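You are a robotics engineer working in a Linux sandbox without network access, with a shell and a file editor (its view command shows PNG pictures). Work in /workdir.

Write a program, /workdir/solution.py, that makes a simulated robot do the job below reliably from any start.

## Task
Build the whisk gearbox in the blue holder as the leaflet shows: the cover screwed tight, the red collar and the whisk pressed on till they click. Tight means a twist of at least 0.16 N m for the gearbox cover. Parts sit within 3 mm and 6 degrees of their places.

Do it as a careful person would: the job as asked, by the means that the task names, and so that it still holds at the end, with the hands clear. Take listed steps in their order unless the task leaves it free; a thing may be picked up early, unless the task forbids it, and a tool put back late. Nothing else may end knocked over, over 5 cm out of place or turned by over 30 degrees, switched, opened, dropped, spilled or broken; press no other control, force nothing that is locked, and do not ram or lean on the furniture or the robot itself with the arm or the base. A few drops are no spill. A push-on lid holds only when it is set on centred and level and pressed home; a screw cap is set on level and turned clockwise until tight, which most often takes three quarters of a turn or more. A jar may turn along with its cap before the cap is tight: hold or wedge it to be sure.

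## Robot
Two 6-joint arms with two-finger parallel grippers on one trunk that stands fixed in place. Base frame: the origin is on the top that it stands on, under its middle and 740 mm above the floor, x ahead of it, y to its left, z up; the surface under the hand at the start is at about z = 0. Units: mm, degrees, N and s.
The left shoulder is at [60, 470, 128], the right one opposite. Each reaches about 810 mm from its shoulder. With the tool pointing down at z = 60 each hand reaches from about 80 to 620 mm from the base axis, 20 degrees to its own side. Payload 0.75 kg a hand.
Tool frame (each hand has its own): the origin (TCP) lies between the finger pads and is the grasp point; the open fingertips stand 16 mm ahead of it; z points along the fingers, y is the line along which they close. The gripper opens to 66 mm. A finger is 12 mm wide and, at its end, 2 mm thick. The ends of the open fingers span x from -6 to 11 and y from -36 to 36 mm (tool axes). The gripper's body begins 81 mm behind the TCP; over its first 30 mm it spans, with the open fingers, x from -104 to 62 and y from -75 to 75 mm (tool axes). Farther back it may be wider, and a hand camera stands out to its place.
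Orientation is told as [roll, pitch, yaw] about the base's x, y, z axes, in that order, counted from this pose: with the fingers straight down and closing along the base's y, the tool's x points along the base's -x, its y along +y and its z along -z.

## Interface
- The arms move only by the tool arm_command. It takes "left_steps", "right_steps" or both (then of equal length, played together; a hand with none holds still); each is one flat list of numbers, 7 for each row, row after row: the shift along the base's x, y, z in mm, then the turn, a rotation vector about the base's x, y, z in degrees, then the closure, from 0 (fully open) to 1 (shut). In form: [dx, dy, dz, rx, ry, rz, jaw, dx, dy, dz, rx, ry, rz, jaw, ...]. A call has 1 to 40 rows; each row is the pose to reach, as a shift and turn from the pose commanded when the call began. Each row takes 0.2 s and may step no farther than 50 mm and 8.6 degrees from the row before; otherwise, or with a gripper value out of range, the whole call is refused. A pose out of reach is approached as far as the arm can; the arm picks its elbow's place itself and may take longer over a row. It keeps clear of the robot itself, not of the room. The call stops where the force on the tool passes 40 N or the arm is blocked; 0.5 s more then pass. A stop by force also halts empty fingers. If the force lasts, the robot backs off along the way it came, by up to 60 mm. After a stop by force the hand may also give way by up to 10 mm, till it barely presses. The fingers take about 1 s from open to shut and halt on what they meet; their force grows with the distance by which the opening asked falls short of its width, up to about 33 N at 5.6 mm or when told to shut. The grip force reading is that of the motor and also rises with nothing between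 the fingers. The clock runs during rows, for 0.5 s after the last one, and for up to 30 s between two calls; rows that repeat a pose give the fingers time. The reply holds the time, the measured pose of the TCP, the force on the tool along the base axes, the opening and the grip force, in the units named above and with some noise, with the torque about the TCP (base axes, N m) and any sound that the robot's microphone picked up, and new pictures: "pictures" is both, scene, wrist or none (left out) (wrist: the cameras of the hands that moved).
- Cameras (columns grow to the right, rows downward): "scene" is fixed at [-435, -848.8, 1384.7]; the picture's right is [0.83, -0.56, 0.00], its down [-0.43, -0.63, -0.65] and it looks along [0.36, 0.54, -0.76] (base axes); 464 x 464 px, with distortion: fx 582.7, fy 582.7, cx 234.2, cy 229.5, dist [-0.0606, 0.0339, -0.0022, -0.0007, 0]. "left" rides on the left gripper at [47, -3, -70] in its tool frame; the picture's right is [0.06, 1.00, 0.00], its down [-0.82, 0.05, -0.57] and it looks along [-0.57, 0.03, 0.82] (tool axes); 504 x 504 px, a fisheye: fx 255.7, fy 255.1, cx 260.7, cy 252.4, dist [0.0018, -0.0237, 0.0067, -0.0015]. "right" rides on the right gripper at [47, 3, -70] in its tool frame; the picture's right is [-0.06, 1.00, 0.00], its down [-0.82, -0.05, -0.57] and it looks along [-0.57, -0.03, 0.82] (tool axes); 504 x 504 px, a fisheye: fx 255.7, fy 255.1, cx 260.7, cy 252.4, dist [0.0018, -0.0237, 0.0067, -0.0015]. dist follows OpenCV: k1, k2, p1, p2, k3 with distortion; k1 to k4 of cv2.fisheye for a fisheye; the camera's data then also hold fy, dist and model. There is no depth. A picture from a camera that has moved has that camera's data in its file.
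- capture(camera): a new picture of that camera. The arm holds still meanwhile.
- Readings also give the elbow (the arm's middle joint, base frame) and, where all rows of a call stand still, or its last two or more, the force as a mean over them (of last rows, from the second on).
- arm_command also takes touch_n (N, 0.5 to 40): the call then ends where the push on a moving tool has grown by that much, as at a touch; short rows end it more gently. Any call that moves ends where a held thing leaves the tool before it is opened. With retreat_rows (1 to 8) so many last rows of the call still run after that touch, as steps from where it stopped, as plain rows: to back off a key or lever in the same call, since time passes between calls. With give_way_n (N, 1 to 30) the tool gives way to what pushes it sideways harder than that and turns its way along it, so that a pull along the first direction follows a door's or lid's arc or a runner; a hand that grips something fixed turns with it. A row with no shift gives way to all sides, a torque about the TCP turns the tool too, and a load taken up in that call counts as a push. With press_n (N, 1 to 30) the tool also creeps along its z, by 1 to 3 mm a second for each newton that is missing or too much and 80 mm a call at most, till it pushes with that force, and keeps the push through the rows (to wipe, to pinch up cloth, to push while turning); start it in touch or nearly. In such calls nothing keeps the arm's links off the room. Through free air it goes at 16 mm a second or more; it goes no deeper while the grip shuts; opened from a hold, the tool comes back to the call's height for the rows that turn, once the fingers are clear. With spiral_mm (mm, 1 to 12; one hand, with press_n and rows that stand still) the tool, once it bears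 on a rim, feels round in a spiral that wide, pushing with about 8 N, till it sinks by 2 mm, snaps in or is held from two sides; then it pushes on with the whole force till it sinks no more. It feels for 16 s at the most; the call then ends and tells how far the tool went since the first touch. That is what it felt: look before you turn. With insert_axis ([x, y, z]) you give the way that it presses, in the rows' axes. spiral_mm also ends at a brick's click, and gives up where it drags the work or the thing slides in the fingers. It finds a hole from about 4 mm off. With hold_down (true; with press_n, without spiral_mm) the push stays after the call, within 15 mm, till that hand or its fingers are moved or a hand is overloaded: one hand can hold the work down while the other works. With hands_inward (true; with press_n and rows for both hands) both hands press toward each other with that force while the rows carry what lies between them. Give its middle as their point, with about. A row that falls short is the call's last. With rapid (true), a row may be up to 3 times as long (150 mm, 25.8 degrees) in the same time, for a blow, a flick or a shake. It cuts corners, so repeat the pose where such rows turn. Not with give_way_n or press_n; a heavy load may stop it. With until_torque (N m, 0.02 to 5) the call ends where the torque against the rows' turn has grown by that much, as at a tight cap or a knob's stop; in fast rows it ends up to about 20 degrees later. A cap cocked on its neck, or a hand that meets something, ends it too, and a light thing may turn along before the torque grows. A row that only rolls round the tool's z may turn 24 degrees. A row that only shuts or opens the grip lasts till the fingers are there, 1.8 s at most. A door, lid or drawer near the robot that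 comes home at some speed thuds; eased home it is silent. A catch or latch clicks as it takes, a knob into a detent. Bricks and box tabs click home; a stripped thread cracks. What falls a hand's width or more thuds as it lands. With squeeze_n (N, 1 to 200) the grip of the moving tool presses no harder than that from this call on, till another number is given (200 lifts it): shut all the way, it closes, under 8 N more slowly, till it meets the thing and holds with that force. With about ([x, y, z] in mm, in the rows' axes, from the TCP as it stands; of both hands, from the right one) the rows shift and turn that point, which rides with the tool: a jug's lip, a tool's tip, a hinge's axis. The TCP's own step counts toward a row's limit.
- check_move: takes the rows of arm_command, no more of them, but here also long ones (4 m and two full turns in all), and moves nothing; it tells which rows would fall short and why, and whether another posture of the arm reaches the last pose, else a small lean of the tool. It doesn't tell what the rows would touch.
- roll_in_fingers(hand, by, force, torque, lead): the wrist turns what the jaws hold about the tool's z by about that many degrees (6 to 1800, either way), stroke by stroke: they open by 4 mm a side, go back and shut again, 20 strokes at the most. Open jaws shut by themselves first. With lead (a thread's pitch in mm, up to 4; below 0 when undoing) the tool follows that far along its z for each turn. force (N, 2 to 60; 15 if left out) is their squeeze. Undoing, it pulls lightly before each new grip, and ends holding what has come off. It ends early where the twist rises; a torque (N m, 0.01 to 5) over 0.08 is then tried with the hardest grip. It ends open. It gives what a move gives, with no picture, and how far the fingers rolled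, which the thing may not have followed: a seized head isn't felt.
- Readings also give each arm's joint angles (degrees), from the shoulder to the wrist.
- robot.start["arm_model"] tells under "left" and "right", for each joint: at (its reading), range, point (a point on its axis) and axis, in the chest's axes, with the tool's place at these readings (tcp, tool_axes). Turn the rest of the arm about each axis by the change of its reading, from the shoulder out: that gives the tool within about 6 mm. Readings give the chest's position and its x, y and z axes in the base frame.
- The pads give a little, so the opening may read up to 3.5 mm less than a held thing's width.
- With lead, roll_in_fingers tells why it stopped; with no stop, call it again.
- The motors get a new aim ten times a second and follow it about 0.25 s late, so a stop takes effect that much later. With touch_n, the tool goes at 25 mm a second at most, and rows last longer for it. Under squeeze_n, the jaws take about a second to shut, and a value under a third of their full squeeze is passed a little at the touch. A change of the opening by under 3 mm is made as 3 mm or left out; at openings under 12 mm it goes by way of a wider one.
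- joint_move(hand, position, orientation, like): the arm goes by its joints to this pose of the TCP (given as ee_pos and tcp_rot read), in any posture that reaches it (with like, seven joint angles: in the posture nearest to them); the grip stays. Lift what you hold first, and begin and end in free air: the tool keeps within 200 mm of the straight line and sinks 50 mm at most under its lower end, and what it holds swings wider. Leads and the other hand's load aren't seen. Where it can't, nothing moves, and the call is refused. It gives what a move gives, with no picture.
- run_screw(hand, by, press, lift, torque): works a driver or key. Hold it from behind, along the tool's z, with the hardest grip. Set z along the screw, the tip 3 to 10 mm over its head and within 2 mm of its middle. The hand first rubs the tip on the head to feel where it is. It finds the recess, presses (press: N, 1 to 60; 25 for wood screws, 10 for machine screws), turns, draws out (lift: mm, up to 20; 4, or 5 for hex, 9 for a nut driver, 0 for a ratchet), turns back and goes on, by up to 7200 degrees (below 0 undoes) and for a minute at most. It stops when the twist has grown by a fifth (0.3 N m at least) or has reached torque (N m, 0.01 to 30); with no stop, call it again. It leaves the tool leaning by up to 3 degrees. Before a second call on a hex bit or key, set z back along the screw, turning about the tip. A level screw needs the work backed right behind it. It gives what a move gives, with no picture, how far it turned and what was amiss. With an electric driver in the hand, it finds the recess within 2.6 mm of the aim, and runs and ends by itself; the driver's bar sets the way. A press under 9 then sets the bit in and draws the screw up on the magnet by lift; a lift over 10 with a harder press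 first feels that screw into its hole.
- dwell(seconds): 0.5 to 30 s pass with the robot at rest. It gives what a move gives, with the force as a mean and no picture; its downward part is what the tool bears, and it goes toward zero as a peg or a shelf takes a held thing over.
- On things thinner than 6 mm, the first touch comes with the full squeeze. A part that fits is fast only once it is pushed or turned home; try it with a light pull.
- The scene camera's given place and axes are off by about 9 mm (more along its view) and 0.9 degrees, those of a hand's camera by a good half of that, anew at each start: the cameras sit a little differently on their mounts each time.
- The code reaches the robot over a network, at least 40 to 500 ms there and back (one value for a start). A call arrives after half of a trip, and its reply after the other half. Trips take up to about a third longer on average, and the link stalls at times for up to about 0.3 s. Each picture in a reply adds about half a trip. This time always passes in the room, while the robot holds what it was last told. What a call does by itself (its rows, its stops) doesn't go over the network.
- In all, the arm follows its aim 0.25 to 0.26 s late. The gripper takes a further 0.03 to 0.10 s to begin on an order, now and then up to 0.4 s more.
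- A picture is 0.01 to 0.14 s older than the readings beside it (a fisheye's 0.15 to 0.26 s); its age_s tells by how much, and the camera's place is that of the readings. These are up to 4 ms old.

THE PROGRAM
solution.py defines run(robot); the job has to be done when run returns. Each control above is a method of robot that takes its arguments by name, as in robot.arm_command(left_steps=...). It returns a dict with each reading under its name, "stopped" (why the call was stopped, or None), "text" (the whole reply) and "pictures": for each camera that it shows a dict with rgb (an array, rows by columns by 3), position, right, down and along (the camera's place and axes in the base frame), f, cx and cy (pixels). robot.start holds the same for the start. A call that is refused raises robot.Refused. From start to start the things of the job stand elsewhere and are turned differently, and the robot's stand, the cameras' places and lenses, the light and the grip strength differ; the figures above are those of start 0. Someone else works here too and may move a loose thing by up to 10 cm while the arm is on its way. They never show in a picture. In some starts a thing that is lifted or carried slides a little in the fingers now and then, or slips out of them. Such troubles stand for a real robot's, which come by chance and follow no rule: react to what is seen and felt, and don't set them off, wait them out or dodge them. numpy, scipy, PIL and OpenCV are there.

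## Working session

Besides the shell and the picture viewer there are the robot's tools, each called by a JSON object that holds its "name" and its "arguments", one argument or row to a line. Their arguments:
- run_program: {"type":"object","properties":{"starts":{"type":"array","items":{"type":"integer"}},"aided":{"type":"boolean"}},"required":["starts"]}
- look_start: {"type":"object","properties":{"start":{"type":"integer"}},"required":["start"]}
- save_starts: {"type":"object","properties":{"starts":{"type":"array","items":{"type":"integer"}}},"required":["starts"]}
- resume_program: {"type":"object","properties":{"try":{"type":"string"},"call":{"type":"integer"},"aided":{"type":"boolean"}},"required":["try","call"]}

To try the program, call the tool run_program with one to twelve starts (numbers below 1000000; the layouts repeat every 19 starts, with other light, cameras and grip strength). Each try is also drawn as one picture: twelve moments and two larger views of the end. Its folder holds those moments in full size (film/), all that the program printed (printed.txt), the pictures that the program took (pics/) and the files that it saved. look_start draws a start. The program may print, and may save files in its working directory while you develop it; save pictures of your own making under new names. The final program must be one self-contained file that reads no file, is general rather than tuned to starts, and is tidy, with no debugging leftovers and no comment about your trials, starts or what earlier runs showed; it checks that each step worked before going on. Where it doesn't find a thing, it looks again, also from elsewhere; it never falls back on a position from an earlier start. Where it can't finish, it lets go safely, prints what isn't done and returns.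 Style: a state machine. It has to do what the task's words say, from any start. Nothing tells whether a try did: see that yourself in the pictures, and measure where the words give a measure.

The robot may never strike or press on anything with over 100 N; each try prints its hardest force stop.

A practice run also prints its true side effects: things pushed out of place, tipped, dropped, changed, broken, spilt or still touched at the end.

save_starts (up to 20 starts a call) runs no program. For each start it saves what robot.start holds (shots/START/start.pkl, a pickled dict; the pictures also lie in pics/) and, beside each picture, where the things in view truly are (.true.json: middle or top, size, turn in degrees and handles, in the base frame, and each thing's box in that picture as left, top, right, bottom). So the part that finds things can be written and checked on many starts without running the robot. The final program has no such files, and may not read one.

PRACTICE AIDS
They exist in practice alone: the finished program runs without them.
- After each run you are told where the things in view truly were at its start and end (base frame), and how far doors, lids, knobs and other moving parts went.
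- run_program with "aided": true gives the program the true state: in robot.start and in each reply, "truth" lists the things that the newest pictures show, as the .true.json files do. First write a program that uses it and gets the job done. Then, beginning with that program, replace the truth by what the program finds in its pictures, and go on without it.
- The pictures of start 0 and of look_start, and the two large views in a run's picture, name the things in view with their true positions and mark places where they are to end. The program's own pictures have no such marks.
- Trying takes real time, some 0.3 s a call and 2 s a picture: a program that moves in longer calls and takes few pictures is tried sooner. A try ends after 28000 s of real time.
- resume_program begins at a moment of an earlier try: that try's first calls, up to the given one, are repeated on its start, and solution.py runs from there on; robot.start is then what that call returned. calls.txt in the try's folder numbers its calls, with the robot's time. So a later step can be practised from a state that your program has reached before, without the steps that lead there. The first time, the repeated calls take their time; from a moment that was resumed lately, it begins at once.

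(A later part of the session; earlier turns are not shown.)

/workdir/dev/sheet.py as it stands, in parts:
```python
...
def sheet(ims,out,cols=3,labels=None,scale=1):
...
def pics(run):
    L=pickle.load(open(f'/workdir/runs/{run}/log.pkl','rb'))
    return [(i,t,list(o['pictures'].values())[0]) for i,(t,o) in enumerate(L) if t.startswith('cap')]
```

```bash
cd /workdir/dev; cat ba.py ba3.py model.py fing.py sheet.py e4.py; ls ../v ../start0 ../start0/pics ../pics
```

```text
import sys,pickle
from edges import *
from sheet import *
from scipy.optimize import least_squares
np.set_printoptions(precision=2,suppress=True,linewidth=180)
SH=dict(a=36,b=44,z=24,pa=36,pb=60,pz=3,rr=29,rz=27,dr=25.5,dz=37,hr=3,br=4)
Z=np.zeros(3)
def holder(S):
    E=[]
    E.append(('blk',*rect(S['a'],S['b'],S['z'],6,14),BLUE))
    E.append(('foot',*rect(S['a'],S['b'],S['pz'],6,10,(1,3)),BLUE))
    E.append(('plate',*rect(S['pa'],S['pb'],S['pz'],2,12,(1,3)),RED+BRIGHT))
    for s in (1,-1):
        E.append(('plate',*seg((s*S['pa'],s*(S['b']+3),S['pz']),(s*S['pa'],s*(S['pb']-2),S['pz']),3),RED+BRIGHT))
        E.append(('plate',*seg((s*S['pa'],-s*(S['pb']-2),S['pz']),(s*S['pa'],-s*(S['b']+3),S['pz']),3),RED+BRIGHT))
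    E.append(('ring',*circle(S['rr'],S['rz'],40),-BLUE))
    E.append(('drum',*circle(S['dr'],S['dz'],48),-BLUE-BRIGHT))
    E.append(('hole',*circle(S['hr'],S['dz'],12),Z))
    return E
def pack(E):
    return np.concatenate([[e[0]]*len(e[1]) for e in E]),np.vstack([e[1] for e in E]),np.vstack([e[2] for e in E]),np.vstack([np.tile(e[3],(len(e[1]),1)) for e in E])
def vis(S,N,P,T,eye):
    f=facing(P,T,eye); steep=np.einsum('ij,ij->i',outward(T),eye-P)/(eye[2]-P[:,2])
    ok=~hid_cyl(P,eye,Z[:2],S['dr']+1,S['z'],S['dz']+.5)|np.isin(N,['drum','hole'])
    ok&=~hid_cyl(P,eye,Z[:2],S['rr']+1,S['z'],S['rz'])|np.isin(N,['drum','hole','ring'])
    ok&=~hid_box(P,eye,(-S['a']-1,-S['b']-1,0),(S['a']+1,S['b']+1,S['z']))|(N!='plate')
    ok&=np.where(np.isin(N,['blk','drum','plate']),steep<0.01,True)|((N=='plate')&(steep<.15))
    ok&=np.where(N=='foot',steep>0.05,True)
    ang=np.degrees(np.arctan2(P[:,1],P[:,0])); ok&=(N!='drum')|(np.abs((ang+60)%120-60)>22)
    return ok
def fit_view(v,S,O,reaches=(30,30,20,12,8,5,3,3)):
    N,P,T,W=pack(holder(S))
    for r in reaches:
        ok=vis(S,N,P,T,v.p-O)
        if r>9: ok&=np.isin(N,['blk','foot','ring','plate'])
        uv,n=normals(v,P+O,T); ok&=seen(v,uv); off,st=search(v,uv,n,W,r); ok&=st>0
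        tgt=(uv+off[:,None]*n)[ok]; n=n[ok]; Q=P[ok]+O; p,R=v.p.copy(),v.R.copy()
        def res(x):
            v.p=p+x[:3]; v.R=rv(x[3:])@R
            return np.r_[np.einsum('ij,ij->i',v.project(Q)-tgt,n),(v.p-v.p0)/15*r/3,vr(v.R@v.R0.T)/3*r/3]
        s=least_squares(res,np.zeros(6),loss='cauchy',f_scale=max(.4,r/6)); e=res(s.x)[:-6]
    v.obs=(np.flatnonzero(ok),tgt,n); return e
def draw(v,P,col=(255,255,0),sc=1,im=None):
    im=cv2.resize(v.rgb,None,fx=sc,fy=sc,interpolation=cv2.INTER_CUBIC) if im is None else im
    for u in v.project(P): cv2.circle(im,tuple(np.round(((u+.5)*sc-.5)*16).astype(int)),12,col,-1,cv2.LINE_AA,4)
    return im
if __name__=='__main__':
    O=np.array([250.,10,0]); V=[]
    for run in ('008_start5','008_start24','004_start5'):
        for i,t,p in pics(run):
            if 'base' in t:
                v=View(p); v.mask=finger_mask(v); v.id=(run,i); V.append(v)
    S=dict(SH); keys=['a','b','z','pa','pb','pz','rz','dr','hr']
    for it in range(4):
        E=[fit_view(v,S,O,(30,30,20,12,8,5,5) if it==0 else (5,3,3)) for v in V]
        print(it,np.array([np.median(abs(e)) for e in E]))
        G=[v for v,e in zip(V,E) if np.median(abs(e))<(1 if it<2 else .4)]; B=[(v.p.copy(),v.R.copy()) for v in G]
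        def res(x):
            S2=dict(S,**dict(zip(keys,x))); P=pack(holder(S2))[1]+O; out=[]
            for k,v in enumerate(G):
                y=x[len(keys)+6*k:][:6]; v.p=B[k][0]+y[:3]; v.R=rv(y[3:])@B[k][1]; i,t,n=v.obs
                out.append(np.einsum('ij,ij->i',v.project(P[i])-t,n))
            return np.concatenate(out)
        sp=np.zeros((sum(len(v.obs[0]) for v in G),len(keys)+6*len(G)),bool); sp[:,:len(keys)]=1; a=0
        for k,v in enumerate(G): sp[a:a+len(v.obs[0]),len(keys)+6*k:][:,:6]=1; a+=len(v.obs[0])
        s=least_squares(res,np.r_[[S[k] for k in keys],np.zeros(6*len(G))],loss='cauchy',f_scale=.4,jac_sparsity=sp,x_scale='jac',max_nfev=40); res(s.x)
        S.update(zip(keys,s.x)); print({k:round(float(x),2) for k,x in S.items()})
    pickle.dump((S,{v.id:(v.p,v.R) for v in V}),open('ba.pkl','wb'))
    ims=[]
    for v in V[2:52:6][:8]:
        N,P,T,W=pack(holder(S)); ims.append(draw(v,P[v.obs[0]]+O)[::-1,::-1][150:,60:440])
    sheet(ims,'../v/a.png',4)
    for v in V[:44]: print(v.id,v.p-v.p0,vr(v.R@v.R0.T))
from ba2 import *
S,PO=pickle.load(open('ba2.pkl','rb'))
for k in ('z','pz','rz','dz'): S[k]-=1
S.update(ox=250.,oy=10.,bx=178.,by=244.,bt=-72.,wx=217.,wy=-244.25,wt=-109.,ta=116.,tb=110.,tz=16.5,wa=116.,wb=110.,wz=16.5)
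def place(P,x,y,t): return P@rv([0,0,t]).T+[x,y,0]
def scene(S):
    N,P,T,W=pack(holder(S)); P=P+[250,10,0]; E=[]
    for n,k,a,b,z,w in (('bt','b','ta','tb','tz',BLUE),('wt','w','wa','wb','wz',RED+BRIGHT)):
        p,t=rect(S[a],S[b],S[z],4,24); E.append((n,place(p,S[k+'x'],S[k+'y'],S[k+'t']),place(t,0,0,S[k+'t']),w))
    n,p,t,w=pack(E)
    return np.r_[N,n],np.r_[P,p],np.r_[T,t],np.r_[W,w]
def fit(v,S,reaches,sp=15,sr=3):
    N,P,T,W=scene(S); O=np.array([250,10,0]); H=~np.isin(N,['bt','wt']); p0,R0=v.p.copy(),v.R.copy()
    for r in reaches:
        ok=np.ones(len(N),bool); ok[H]=vis(S,N[H],P[H]-O,T[H],v.p-O); ok[~H]=~facing(P[~H],T[~H],v.p)
        ok&=np.linalg.norm(P-v.p,axis=1)<450
        if r>9: ok&=~np.isin(N,['drum','hole'])
        uv,n=normals(v,P,T); ok&=seen(v,uv); off,st=search(v,uv,n,W,r,10); ok&=st>0
        tgt=(uv+off[:,None]*n)[ok]; n=n[ok]; Q=P[ok]; p,R=v.p.copy(),v.R.copy()
        def res(x):
            v.p=p+x[:3]; v.R=rv(x[3:])@R
            return np.r_[np.einsum('ij,ij->i',v.project(Q)-tgt,n),(v.p-p0)/sp*r/3,vr(v.R@R0.T)/sr*r/3]
        s=least_squares(res,np.zeros(6),loss='cauchy',f_scale=max(.4,r/6)); e=res(s.x)[:-6]
    v.obs=(np.flatnonzero(ok),tgt,n); w=1/(1+(e/.4)**2)
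    J=s.jac[:-6]; v.cov=np.sqrt(np.diag(np.linalg.inv(J.T@J/.3**2+1e-4*np.eye(6))))
    return e
if __name__=='__main__':
    V=[]
    for run in ('008_start5','008_start24'):
        L=pickle.load(open(f'../runs/{run}/log.pkl','rb')); last=None
        for i,t,p in pics(run):
            if 'jaw' in t: continue
            v=View(p); v.mask=finger_mask(v); v.id=(run,i); v.tag=t; v.h=list(L[i][1]['pictures'])[0]; v.st=L[i][1]['state']; v.cmd=L[i][1]['cmd']
            if v.id in PO: v.p,v.R=PO[v.id]; v.p=v.p-[0,0,1]; last=v; e=fit(v,S,(5,3))
            else: v.p=v.p0+[0,0,last.p[2]-last.p0[2]]; v.R=last.R@last.R0.T@v.R0; e=fit(v,S,(25,20,12,8,5,3),6,1.5)
            V.append(v)
    for it in range(3):
        G=[v for v in V if v.cov[:3].max()<1.5 and len(v.obs[0])>25]
        joint_ba(G,S,['bx','by','bt','wx','wy','wt','ta','tb','tz','wa','wb','wz'],lambda S:scene(S)[1])
        E=[fit(v,S,(5,3,2),6,1.5) for v in V]
        print(len(G),np.nanmedian([np.median(abs(e)) for e in E]),{k:round(float(x),2) for k,x in S.items() if k[0] in 'btw'})
    for v,e in zip(V,E):
        if v.id[0]=='008_start5' and 'base' not in v.tag: print(v.id[1],v.tag[4:12],len(e),round(np.median(abs(e)),2),v.p-v.p0,vr(v.R@v.R0.T),v.cov)
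    pickle.dump((S,[dict(id=v.id,h=v.h,p=v.p,R=v.R,p0=v.p0,R0=v.R0,cov=v.cov,st=v.st,cmd=v.cmd,tag=v.tag,n=len(e),med=np.median(abs(e))) for v,e in zip(V,E)]),open('ba3.pkl','wb'))
from cam import *
import pickle
from scipy.optimize import least_squares
np.set_printoptions(precision=2,suppress=True,linewidth=200)
S,D=pickle.load(open('ba3.pkl','rb'))
def torque(k,q):
    x,R,P,A=k.fk(q,True)
    M=[(.8,(P[1]+P[2])/2,1),(.35,(P[2]+P[3])/2,2),(.4,(P[3]+P[4])/2,3),(.12,(P[4]+P[5])/2,4),(.7,P[5]+R@[0,0,20],5)]
    return np.array([sum(m*9.81*np.dot(A[j],np.cross((c-P[j])/1000,[0,0,-1])) for m,c,l in M if l>=j) for j in range(6)])
for run in ('008_start5','008_start24'):
    st=pickle.load(open(f'../runs/{run}/log.pkl','rb'))[0][1]
    for h in ('right','left'):
        k=Kin(st,h); G=[d for d in D if d['id'][0]==run and d['h']==h and d['cov'][:3].max()<1 and d['med']<.2]
        for d in G:
            p=np.array(d['st'][h+'_ee_pos']); R=rpy(d['st'][h+'_tcp_rot']); d['q']=k.ik(p,R,np.array(d['st'][h+'_joint angles'])[J6])
            d['mp']=R.T@(d['p0']-p); d['mR']=R.T@d['R0']; d['tau']=torque(k,d['q']); d['e']=k.ik(*d['cmd'][1:],d['q'])-d['q']
        for name,n in (('off',12),('sag',15),('sag+err',21)):
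            def res(x,prior=True):
                x=np.r_[x,np.zeros(21-len(x))]; out=[]
                for d in G:
                    q=d['q']+x[:6]+np.array([0,x[12],x[13],0,x[14],0])*d['tau']+x[15:21]*d['e']; p,R=k.fk(q)
                    out.append(np.r_[p+R@(d['mp']+x[6:9])-d['p'],vr(R@rv(x[9:12])@d['mR']@d['R'].T)])
                out=np.array(out)
                return np.r_[(out/np.hypot([d['cov'] for d in G],[.3]*3+[.1]*3)).ravel(),x[:6]/3,x[6:9]/6,x[9:12]/.6,x[12:]/2] if prior else out
            s=least_squares(res,np.zeros(n),loss='soft_l1'); o=res(s.x,False)
            print(run,h,name,len(G),'rms',o.std(0),'\n     ',s.x)
from ba import *
F=dict(ax=5.,ay=0.5,bx=-4.,by=0.,cx=-6.,cy=1.,dx=17.,dy=14.,bz=16.,az=16.)
def finger(F,op):
    P=[];T=[]
    for s in (1,-1):
        A,B,C,D=[np.array([F[k+'x'],s*(op/2+F[k+'y']),z]) for k,z in (('a',F['az']),('b',F['bz']),('c',-40),('d',-15))]
        for a,b,n in ((D,A,14),(A,B,5),(B,C,20)):
            p,t=seg(a+(b-a)*.1,b-(b-a)*.1,n); P.append(p);T.append(t*s)
    return np.vstack(P),np.vstack(T)
def toolview(pic,st,h):
    v=View(pic); R=rpy(st[h+'_tcp_rot']); v.p=R.T@(v.p-st[h+'_ee_pos']); v.R=R.T@v.R; v.p0,v.R0=v.p.copy(),v.R.copy(); v.op=st[h+'_opening']
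    v.mask=np.zeros((504,504),np.uint8); return v
if __name__=='__main__':
    OFF={('008_start5','right'):[-5.9,-3.05,10],('008_start5','left'):[1.08,1.15,-1],('008_start24','right'):[-1.8,.6,-1],('008_start24','left'):[-2.7,.98,-7]}
    ROT={('008_start5','right'):[-.45,-.2,0],('008_start5','left'):[.26,-.18,-.09],('008_start24','right'):[.15,-.1,0],('008_start24','left'):[.4,.18,-.08]}
    V=[];K=list(OFF)
    for run in ('008_start5','008_start24'):
        L=pickle.load(open(f'../runs/{run}/log.pkl','rb'))
        for i,t,p in pics(run):
            if 'jaw' in t:
                h=list(L[i][1]['pictures'])[0]; v=toolview(p,L[i][1]['state'],h); v.g=K.index((run,h))
                if v.op>5: V.append(v)
    keys=[k for k in F if k!='az']; x=np.r_[[F[k] for k in keys],np.array([OFF[k]+ROT[k] for k in K]).ravel()]; x0=x.copy(); nk=len(keys)
    def setp(x):
        for v in V: y=x[nk+6*v.g:][:6]; v.p=v.p0+y[:3]; v.R=rv(y[3:])@v.R0
        return dict(F,**dict(zip(keys,x)))
    for r in (20,15,10,6,4,3,2):
        F=setp(x)
        for v in V:
            P,T=finger(F,v.op); uv,n=normals(v,P,T); off,st=search(v,uv,n,np.tile(-BRIGHT,(len(P),1)),r,20); ok=(st>0)&seen(v,uv); v.obs=(ok,(uv+off[:,None]*n)[ok],n[ok])
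        def res(x):
            F=setp(x); return np.concatenate([np.einsum('ij,ij->i',v.project(finger(F,v.op)[0][v.obs[0]])-v.obs[1],v.obs[2]) for v in V]+[((x-x0)[nk:].reshape(-1,6)/[1.5,1.5,50,.5,.5,.5]).ravel(),(x-x0)[:nk]/30*r])
        s=least_squares(res,x,loss='cauchy',f_scale=max(.4,r/6)); x=s.x
        print(r,len(s.fun),np.median(abs(s.fun)))
    F=setp(x); print({k:round(float(a),2) for k,a in F.items()}); print(x[nk:].reshape(-1,6)); print([v.p for v in V[::4]])
    sheet([draw(v,finger(F,v.op)[0])[150:450,60:440] for v in V[::2]],'../v/a.png',4)
import sys,pickle,numpy as np,cv2
def sheet(ims,out,cols=3,labels=None,scale=1):
    ims=[cv2.resize(np.ascontiguousarray(i),None,fx=scale,fy=scale,interpolation=cv2.INTER_CUBIC) if scale!=1 else np.ascontiguousarray(i) for i in ims]
    h=max(i.shape[0] for i in ims); w=max(i.shape[1] for i in ims)
    rows=(len(ims)+cols-1)//cols
    M=np.zeros((h*rows,w*cols,3),np.uint8)
    for j,i in enumerate(ims):
        i=i.copy()
        if labels: cv2.putText(i,str(labels[j]),(4,14),0,0.45,(255,255,0),1,cv2.LINE_AA)
        M[(j//cols)*h:(j//cols)*h+i.shape[0],(j%cols)*w:(j%cols)*w+i.shape[1]]=i
    cv2.imwrite(out,M[...,::-1])
def pics(run):
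    L=pickle.load(open(f'/workdir/runs/{run}/log.pkl','rb'))
    return [(i,t,list(o['pictures'].values())[0]) for i,(t,o) in enumerate(L) if t.startswith('cap')]
def run(robot):
    d = Dev(robot); d.quiet = True
    d.move('left', [250, 280, 200], rpy([0, 0, 0]))
    def look(h, c, z, yaw, back, pitch=0, tag=''):
        a = np.radians(yaw)
        if d.move(h, [c[0]+back*np.cos(a), c[1]+back*np.sin(a), z], rpy([0, pitch, yaw]), step=45, hold=1, pictures='wrist') is not None:
            o = d.last; o['state'] = {k: v for k, v in o.items() if k not in ('pictures', 'truth')}
            d.log[-1] = ('cap '+tag, o)
    T = {}
    for t in robot.start['truth']: T.setdefault(t['name'], t['centre'])
    B = (250, 10)
    for h, s in (('right', 1), ('left', -1)):
        for z, yaw, back, pitch in ((200, 0, 40, 0), (130, 0, 40, 0), (80, 0, 0, 0), (80, 60*s, 0, 0), (80, 60*s, 40, 0), (80, 120*s, 0, 0), (80, -60*s, 0, 0), (130, 60*s, 0, 0), (130, 60*s, 0, 15), (130, 60*s, -30, -20), (80, 0, 0, 0)):
            look(h, B, z, yaw, back, pitch, 'base')
        if h == 'right':
            d.move(h, [250, -100, 140], rpy([0, 0, 0]))
            look(h, (230, -245), 200, 0, 40, tag='wtray')
            for n, z, yaw in (('yellow bell gear', 55, 0), ('spindle gear', 72, 60), ('pin deck', 55, 60), ('gearbox cover', 100, 0)):
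                c = T[n]
                d.move(h, [c[0], c[1], 110], rpy([0, 0, yaw]))
                look(h, c, z, yaw, 45, tag=n)
                look(h, c, z, yaw, 0, tag=n)
                look(h, c, z+25, yaw, -45, -20, tag=n)
                d.move(h, [c[0], c[1], 110], rpy([0, 0, yaw]))
            d.move(h, [260, -210, 90], rpy([0, 0, 0]))
            for j in (0, 0.3, 0.6, 0.8, 1.0):
                d.move(h, [300, -180, 90], jaw=j, hold=4); d.cap(h, 'jaw')
            d.move(h, [250, -280, 200], jaw=0)
    d.move(h, [250, 150, 140], rpy([0, 0, 0]))
    look(h, (200, 245), 200, 0, 40, tag='btray')
    look(h, (200, 245), 130, -60, 40, tag='btray')
    for n in ('white planet gear', 'black planet gear', 'brass bush', 'spindle bearing', 'nose collar', 'brass pinion'):
        yaw = -45 if 'pinion' in n else 0
        d.move(h, [T[n][0], T[n][1], 60], rpy([0, 0, yaw]))
        look(h, T[n], 42, yaw, 45 if 'pinion' not in n else 10, tag=n)
        look(h, T[n], 42, yaw, -10, tag=n)
    look(h, T['brass pinion'], 45, -45, -35, -25, tag='brass pinion')
    d.move(h, [380, 60, 110], rpy([0, 0, -45]))
    look(h, (347, -44), 90, -45, -20, tag='whisk')
    d.move(h, [220, 230, 90], rpy([0, 0, 0]))
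    for j in (0, 0.3, 0.6, 0.8, 1.0):
        d.move(h, [180, 230, 70], jaw=j, hold=4); d.cap(h, 'jaw')
    d.move(h, [250, 280, 200], jaw=0)
    for c, z in (((380, -70), 70), ((350, -20), 70), ((380, -90), 50)): look('right', c, z, 30, 0, tag='whisk')
    d.save()
../pics:

../start0:
pics

../start0/pics:
000_left.json
000_left.png
000_right.json
000_right.png
000_scene.json
000_scene.png

../v:
a.png
a0.png
a6.png
b.png
m_left_0.png
m_left_12.png
m_left_18.png
m_left_6.png
m_right_0.png
m_right_12.png
m_right_18.png
m_right_6.png
m_scene_0.png
m_scene_12.png
m_scene_18.png
m_scene_6.png
```

View /workdir/start0/pics/000_scene.png

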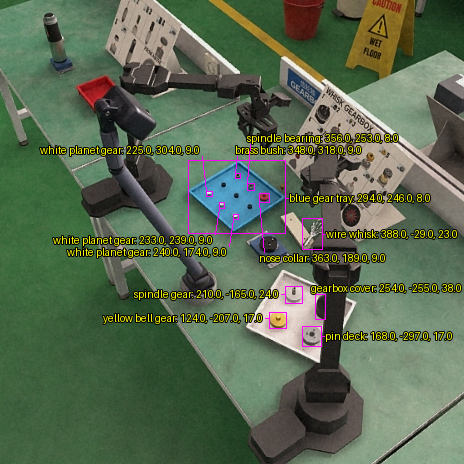

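View /workdir/start0/pics/000_right.png

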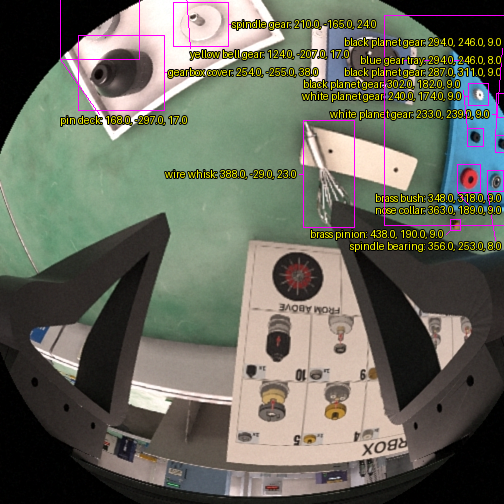

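View /workdir/start0/pics/000_left.png

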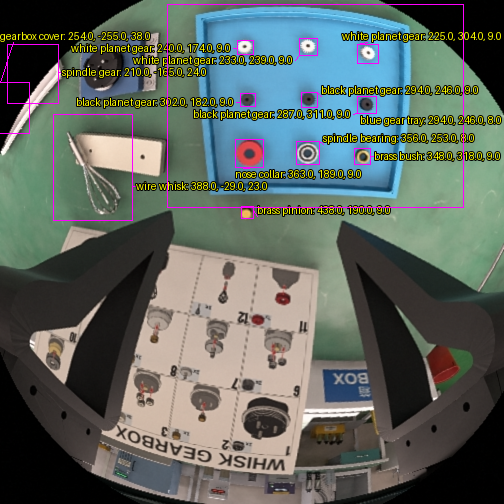

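```bash
cd /workdir/dev; python -c "
from sheet import *
P=pics('008_start5')
print([(i,t[4:]) for i,t,p in P])
S=[(i,t,p) for i,t,p in P if any(k in t for k in ('bell','spindle gear','deck','cover'))]
sheet([p['rgb'][::-1,::-1][170:,90:410] for i,t,p in S],'../v/a.png',4,[f'{i} {t[4:]}' for i,t,p in S])
S=[(i,t,p) for i,t,p in P if any(k in t for k in ('planet','bush','bearing','collar','pinion','whisk'))]
sheet([p['rgb'][::-1,::-1][200:,110:390] for i,t,p in S],'../v/b.png',5,[f'{i} {t[4:]}' for i,t,p in S])
"; cat ../shots/5/pics/*right*.true.json | head -c 2500
```

```text
[(2, 'base'), (3, 'base'), (4, 'base'), (5, 'base'), (6, 'base'), (7, 'base'), (8, 'base'), (9, 'base'), (10, 'base'), (11, 'base'), (12, 'base'), (14, 'wtray'), (16, 'yellow bell gear'), (17, 'yellow bell gear'), (20, 'spindle gear'), (21, 'spindle gear'), (22, 'spindle gear'), (25, 'pin deck'), (26, 'pin deck'), (27, 'pin deck'), (30, 'gearbox cover'), (31, 'gearbox cover'), (32, 'gearbox cover'), (36, 'jaw'), (38, 'jaw'), (40, 'jaw'), (42, 'jaw'), (44, 'jaw'), (46, 'base'), (47, 'base'), (48, 'base'), (49, 'base'), (50, 'base'), (51, 'base'), (52, 'base'), (53, 'base'), (54, 'base'), (55, 'base'), (56, 'base'), (58, 'btray'), (59, 'btray'), (60, 'white planet gear'), (62, 'black planet gear'), (63, 'black planet gear'), (65, 'brass bush'), (66, 'brass bush'), (68, 'spindle bearing'), (69, 'spindle bearing'), (71, 'nose collar'), (72, 'nose collar'), (74, 'brass pinion'), (75, 'brass pinion'), (76, 'brass pinion'), (78, 'whisk'), (81, 'jaw'), (83, 'jaw'), (85, 'jaw'), (87, 'jaw'), (89, 'jaw'), (91, 'whisk'), (92, 'whisk'), (93, 'whisk')]
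{"time_s": 0.0, "things": [{"name": "brass pinion", "centre": [461.0, 98.0, 9.0], "size": [12.0, 12.0, 18.0], "yaw": 29.0, "tilt": 0, "foot_top_z": [0.0, 18.0]}, {"name": "yellow bell gear", "centre": [188.0, -182.0, 17.0], "size": [45.0, 45.0, 26.0], "yaw": -109.0, "tilt": 0, "foot_top_z": [4.0, 30.0], "box": [185, -7, 241, 37]}, {"name": "pin deck", "centre": [156.0, -276.0, 17.0], "size": [51.0, 51.0, 26.0], "yaw": -109.0, "tilt": 0, "foot_top_z": [4.0, 30.0], "box": [85, -18, 168, 45]}, {"name": "spindle gear", "centre": [278.0, -212.0, 24.0], "size": [45.0, 45.0, 40.0], "yaw": -109.0, "tilt": 0, "foot_top_z": [4.0, 44.0], "box": [161, 71, 213, 118]}, {"name": "brass bush", "centre": [217.0, 325.0, 9.0], "size": [15.0, 15.0, 9.0], "yaw": -72.0, "tilt": 0, "foot_top_z": [4.0, 13.0]}, {"name": "spindle bearing", "centre": [237.0, 263.0, 8.0], "size": [23.0, 23.0, 8.0], "yaw": -72.0, "tilt": 0, "foot_top_z": [4.0, 12.0], "box": [509, 111, 526, 137]}, {"name": "white planet gear", "centre": [99.0, 286.0, 9.0], "size": [13.0, 13.0, 9.0], "yaw": -72.0, "tilt": 0, "foot_top_z": [4.0, 13.0]}, {"name": "black planet gear", "centre": [158.0, 306.0, 9.0], "size": [13.0, 13.0, 9.0], "yaw": -72.0, "tilt": 0, "foot_top_z": [4.0, 13.0]}, {"name": "white planet gear", "centre": [119.0, 224.0, 9.0], "size": [13.0, 13.0, 9.0], "yaw": -72.0, "tilt": 0, "foot_top_z": [4.0, 13.0]}, {"name": "black planet gear", "centre": [178.0, 244.0, 9.0], "size": [13.0, 13.0, 9.0], "yaw": -72.0, "tilt": 0, "foot_top_z": [4.0, 13.0]}, {"name": "white planet gear", "centre": [140.0, 163.0, 9.0], "size": [13.0, 13.0, 9.0], "yaw": -72.0, "tilt": 0, "foot_top_z": [4.0, 13.0], "box": [477, 38, 489, 52]}, {"name": "black planet gear", "centre": [199.0, 182.0, 9.0], "size": [13.0, 13.0, 9.0], "yaw": -72.0, "tilt":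 0, "foot_top_z": [4.0, 13.0], "box": [484, 73, 506, 98]}, {"name": "gearbox cover", "centre": [246.0, -307.0, 38.0], "size": [57.0, 57.0, 68.0], "yaw": -109.0, "tilt": 0, "foot_top_z": [4.0, 72.0], "box": [55, 43, 145, 125]}, {"name": "nose collar", "centre": [258.0, 201.0, 9.0], "size": [29.0, 29.0, 10.0], "yaw": -72.0, "tilt": 0, "foot_top_z": [4.0, 15.0], "box": [486, 108, 512, 143]}, {"name": "wire whisk", "centre": [347.0, -44.0, 24.0], "size": [43.0, 43.0, 139.0], "yaw": 61.0, "tilt": 95, "foot_top_z": [-8.0, 56.0], "box": [295, 106, 408, 206]}, {"name": "gear base", "centre": [250.0, 10.0, 26.0], "size": [58.0, 58.0, 40.0], "yaw": -90.0, "tilt": 0, "foot_top_z": [6.0, 46.0], "b
```

View /workdir/v/a.png

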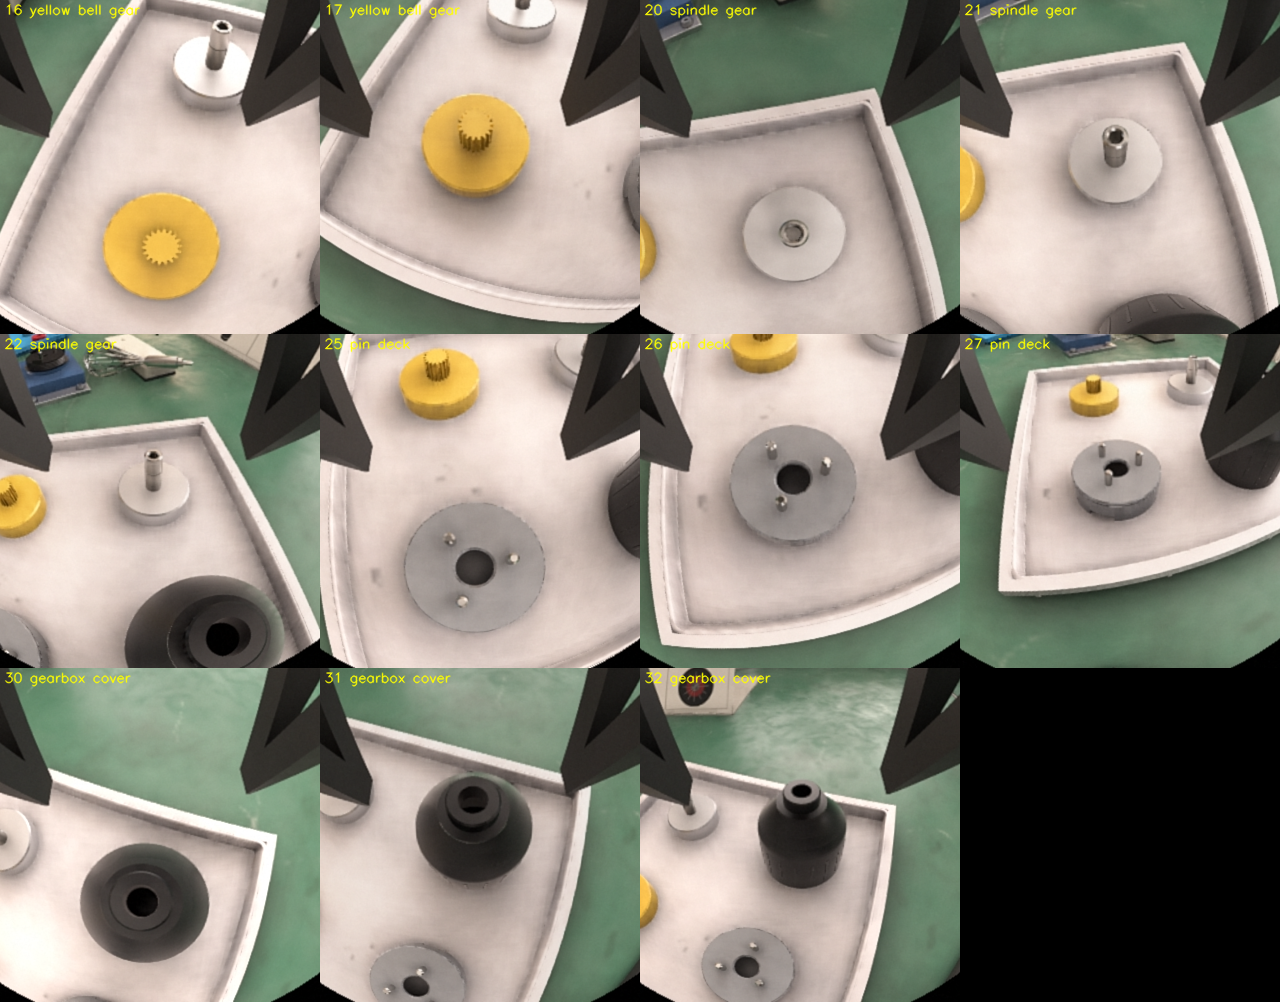

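View /workdir/v/b.png

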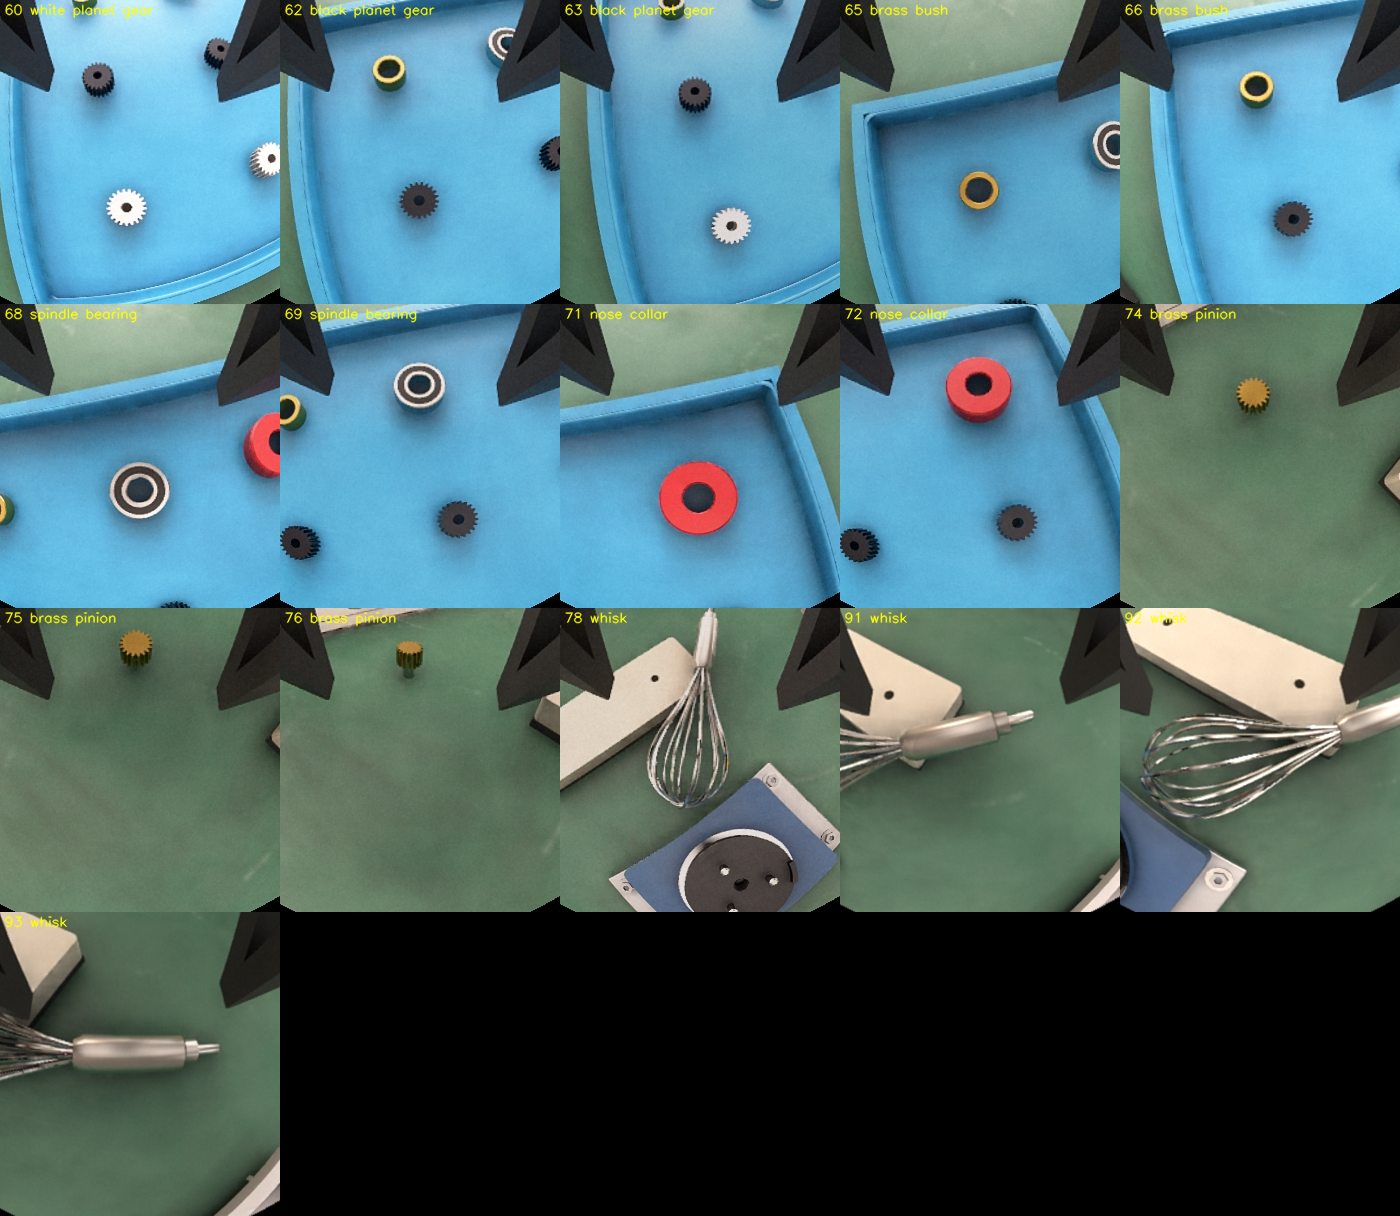

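```bash
cd /workdir/dev; python -c "
from sheet import *
P=pics('008_start5')
S=[(i,t,p) for i,t,p in P if i in (4,5,6,11,48,49)]
sheet([p['rgb'][::-1,::-1][200:470,110:390] for i,t,p in S],'../v/a.png',3,[f'{i} {t[4:]}' for i,t,p in S],scale=1.6)
"; ls ../runs/00*/pics | head -60; cat ba2.py; python -c "
import pickle
for k in (5,11):
    s=pickle.load(open(f'/workdir/shots/{k}/start.pkl','rb')); print(s.keys())
print(s['arm_model']['left']); print(s['text'][:1500])"
```

```text
../runs/002_start11/pics:
000_left.json
000_left.png
000_right.json
000_right.png
000_scene.json
000_scene.png

../runs/003_start4/pics:
000_left.json
000_left.png
000_right.json
000_right.png
000_scene.json
000_scene.png
003_left.json
003_left.png
006_left.json
006_left.png
008_left.json
008_left.png
010_left.json
010_left.png
013_left.json
013_left.png
015_left.json
015_left.png
020_right.json
020_right.png
022_right.json
022_right.png
025_right.json
025_right.png
027_right.json
027_right.png
029_right.json
029_right.png
032_right.json
032_right.png

../runs/004_start5/pics:
000_left.json
000_left.png
000_right.json
000_right.png
000_scene.json
000_scene.png
003_right.json
003_right.png
005_right.json
005_right.png
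008_right.json
008_right.png
010_right.json
010_right.png
013_right.json
013_right.png
015_right.json
015_right.png
017_right.json
from ba import *
def joint_ba(G,S,keys,pts,iters=6,sc=.4):
    for it in range(iters):
        nk=len(keys); H=np.zeros((nk+6*len(G),)*2); g=np.zeros(len(H)); P0=pts(S); Pk=[pts(dict(S,**{k:S[k]+.01})) for k in keys]
        for a,v in enumerate(G):
            i,t,n=v.obs; f=lambda P:np.einsum('ij,ij->i',v.project(P[i])-t,n); e=f(P0); J=[(f(P)-e)/.01 for P in Pk]; p,R=v.p,v.R
            for d in np.eye(6)*.01: v.p=p+d[:3]; v.R=rv(d[3:])@R; J.append((f(P0)-e)/.01)
            v.p,v.R=p,R; J=np.array(J).T; w=1/(1+(e/sc)**2); ix=np.r_[:nk,nk+6*a:nk+6*a+6]
            H[np.ix_(ix,ix)]+=J.T@(J*w[:,None]); g[ix]+=J.T@(w*e)
        x=-np.linalg.solve(H+1e-4*np.eye(len(H)),g)
        for k,d in zip(keys,x): S[k]+=d
        for a,v in enumerate(G): y=x[nk+6*a:][:6]; v.p=v.p+y[:3]; v.R=rv(y[3:])@v.R
if __name__=='__main__':
    O=np.array([250.,10,0]); V=[]; S,PO=pickle.load(open('ba.pkl','rb'))
    for run in ('008_start5','008_start24','004_start5'):
        for i,t,p in pics(run):
            if 'base' in t:
                v=View(p); v.mask=finger_mask(v); v.id=(run,i); v.p,v.R=PO[v.id]; V.append(v)
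    keys=['a','b','z','pa','pb','pz','rz','dr','hr']
    for it in range(3):
        E=[fit_view(v,S,O,(3,2)) for v in V]
        joint_ba(V,S,keys,lambda S:pack(holder(S))[1]+O)
        print(np.mean([np.median(abs(e)) for e in E]),{k:round(float(x),2) for k,x in S.items()})
    pickle.dump((S,{v.id:(v.p,v.R) for v in V}),open('ba2.pkl','wb'))
    D={v.id:v for v in V}
    ims=[grid(D[k].top(O,z,40,.16),40,.16,5) for k,z in ((('008_start5',50),37),(('004_start5',4),46),(('008_start5',49),46))]
    def side(v,az,half=40,res=.16):
        u=np.array([np.cos(np.radians(az)),np.sin(np.radians(az)),0]); g=np.arange(-half,half,res); Zz,X=np.meshgrid(-g+30,g,indexing='ij')
        uv=v.project(O+X[...,None]*u+Zz[...,None]*np.array([0,0,1])).astype(np.float32)
        return cv2.remap(v.rgb,uv[...,0],uv[...,1],cv2.INTER_CUBIC)
    ims+=[grid((255*(side(D[k],az)/255.)**.6).astype(np.uint8),40,.16,5) for k,az in ((('004_start5',14),0),(('004_start5',14),-60),(('004_start5',16),-60))]
    sheet(ims,'../v/a.png',3)
dict_keys(['stopped', 'text', 'clock', 'left_ee_pos', 'left_tcp_rot', 'left_force', 'left_wrist_torque', 'left_opening', 'left_finger_force', 'left_joint angles', 'left_elbow', 'right_ee_pos', 'right_tcp_rot', 'right_force', 'right_wrist_torque', 'right_opening', 'right_finger_force', 'right_joint angles', 'right_elbow', 'chest position', 'chest axes', 'pictures', 'arm_model'])
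dict_keys(['stopped', 'text', 'clock', 'left_ee_pos', 'left_tcp_rot', 'left_force', 'left_wrist_torque', 'left_opening', 'left_finger_force', 'left_joint angles', 'left_elbow', 'right_ee_pos', 'right_tcp_rot', 'right_force', 'right_wrist_torque', 'right_opening', 'right_finger_force', 'right_joint angles', 'right_elbow', 'chest position', 'chest axes', 'pictures', 'arm_model'])
{'at': [49.59, 2.74, 0.0, 77.78, 0.1, 100.33, 49.36], 'range': [[-175.0, 175.0], [-104.0, 70.0], [0.0, 0.0], [2.0, 178.0], [-175.0, 175.0], [-105.0, 126.0], [-175.0, 175.0]], 'point': [[60.0, 470.0, -48.0], [60.0, 470.0, 0.0], [60.0, 470.0, 0.0], [107.8, 413.8, 296.8], [235.7, 263.6, 329.8], [299.7, 188.5, 346.3], [298.5, 189.5, 241.5]], 'axis': [[0.0, 0.0, -1.0], [0.7615, 0.6482, 0.0], [0.0, 0.0, 0.0], [0.7615, 0.6482, 0.0], [-0.6393, 0.7511, -0.1648], [0.7616, 0.648, -0.0017], [0.0108, -0.0101, 0.9999]], 'slides': [False, False, False, False, False, False, False], 'tcp': [297.6, 190.5, 146.6], 'tool_axes': [[-0.9999, 0.0035, 0.0101], [0.0036, 0.9999, 0.0101], [-0.01, 0.0101, -0.9999]]}
clock: 0.0
left_ee_pos: [297.4, 190.5, 274.7]
left_tcp_rot: [0.6, 0.6, -0.2]
left_force: [-0.3, -0.2, 0.0]
left_wrist_torque: [-0.06, 0.02, 0.0]
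left_opening: 66.0
left_finger_force: 0.1
left_joint angles: [49.6, 2.7, 0.0, 77.8, 0.1, 100.3, 49.4]
left_elbow: [108.0, 414.3, 425.0]
right_ee_pos: [326.8, -131.2, 225.3]
right_tcp_rot: [-0.7, 0.6, 0.4]
right_force: [-0.3, 0.1, -0.8]
right_wrist_torque: [-0.02, -0.03, -0.04]
right_opening: 66.0
right_finger_force: 0.1
right_joint angles: [51.8, 15.0, 0.0, 70.7, 0.1, 95.3, 51.4]
right_elbow: [144.0, -363.9, 402.1]
chest position: [0.2, -0.0, 127.7]
chest axes: [[1.0, 0.0, 0.0], [0.0, 1.0, 0.0], [0.0, 0.0, 1.0]]
```

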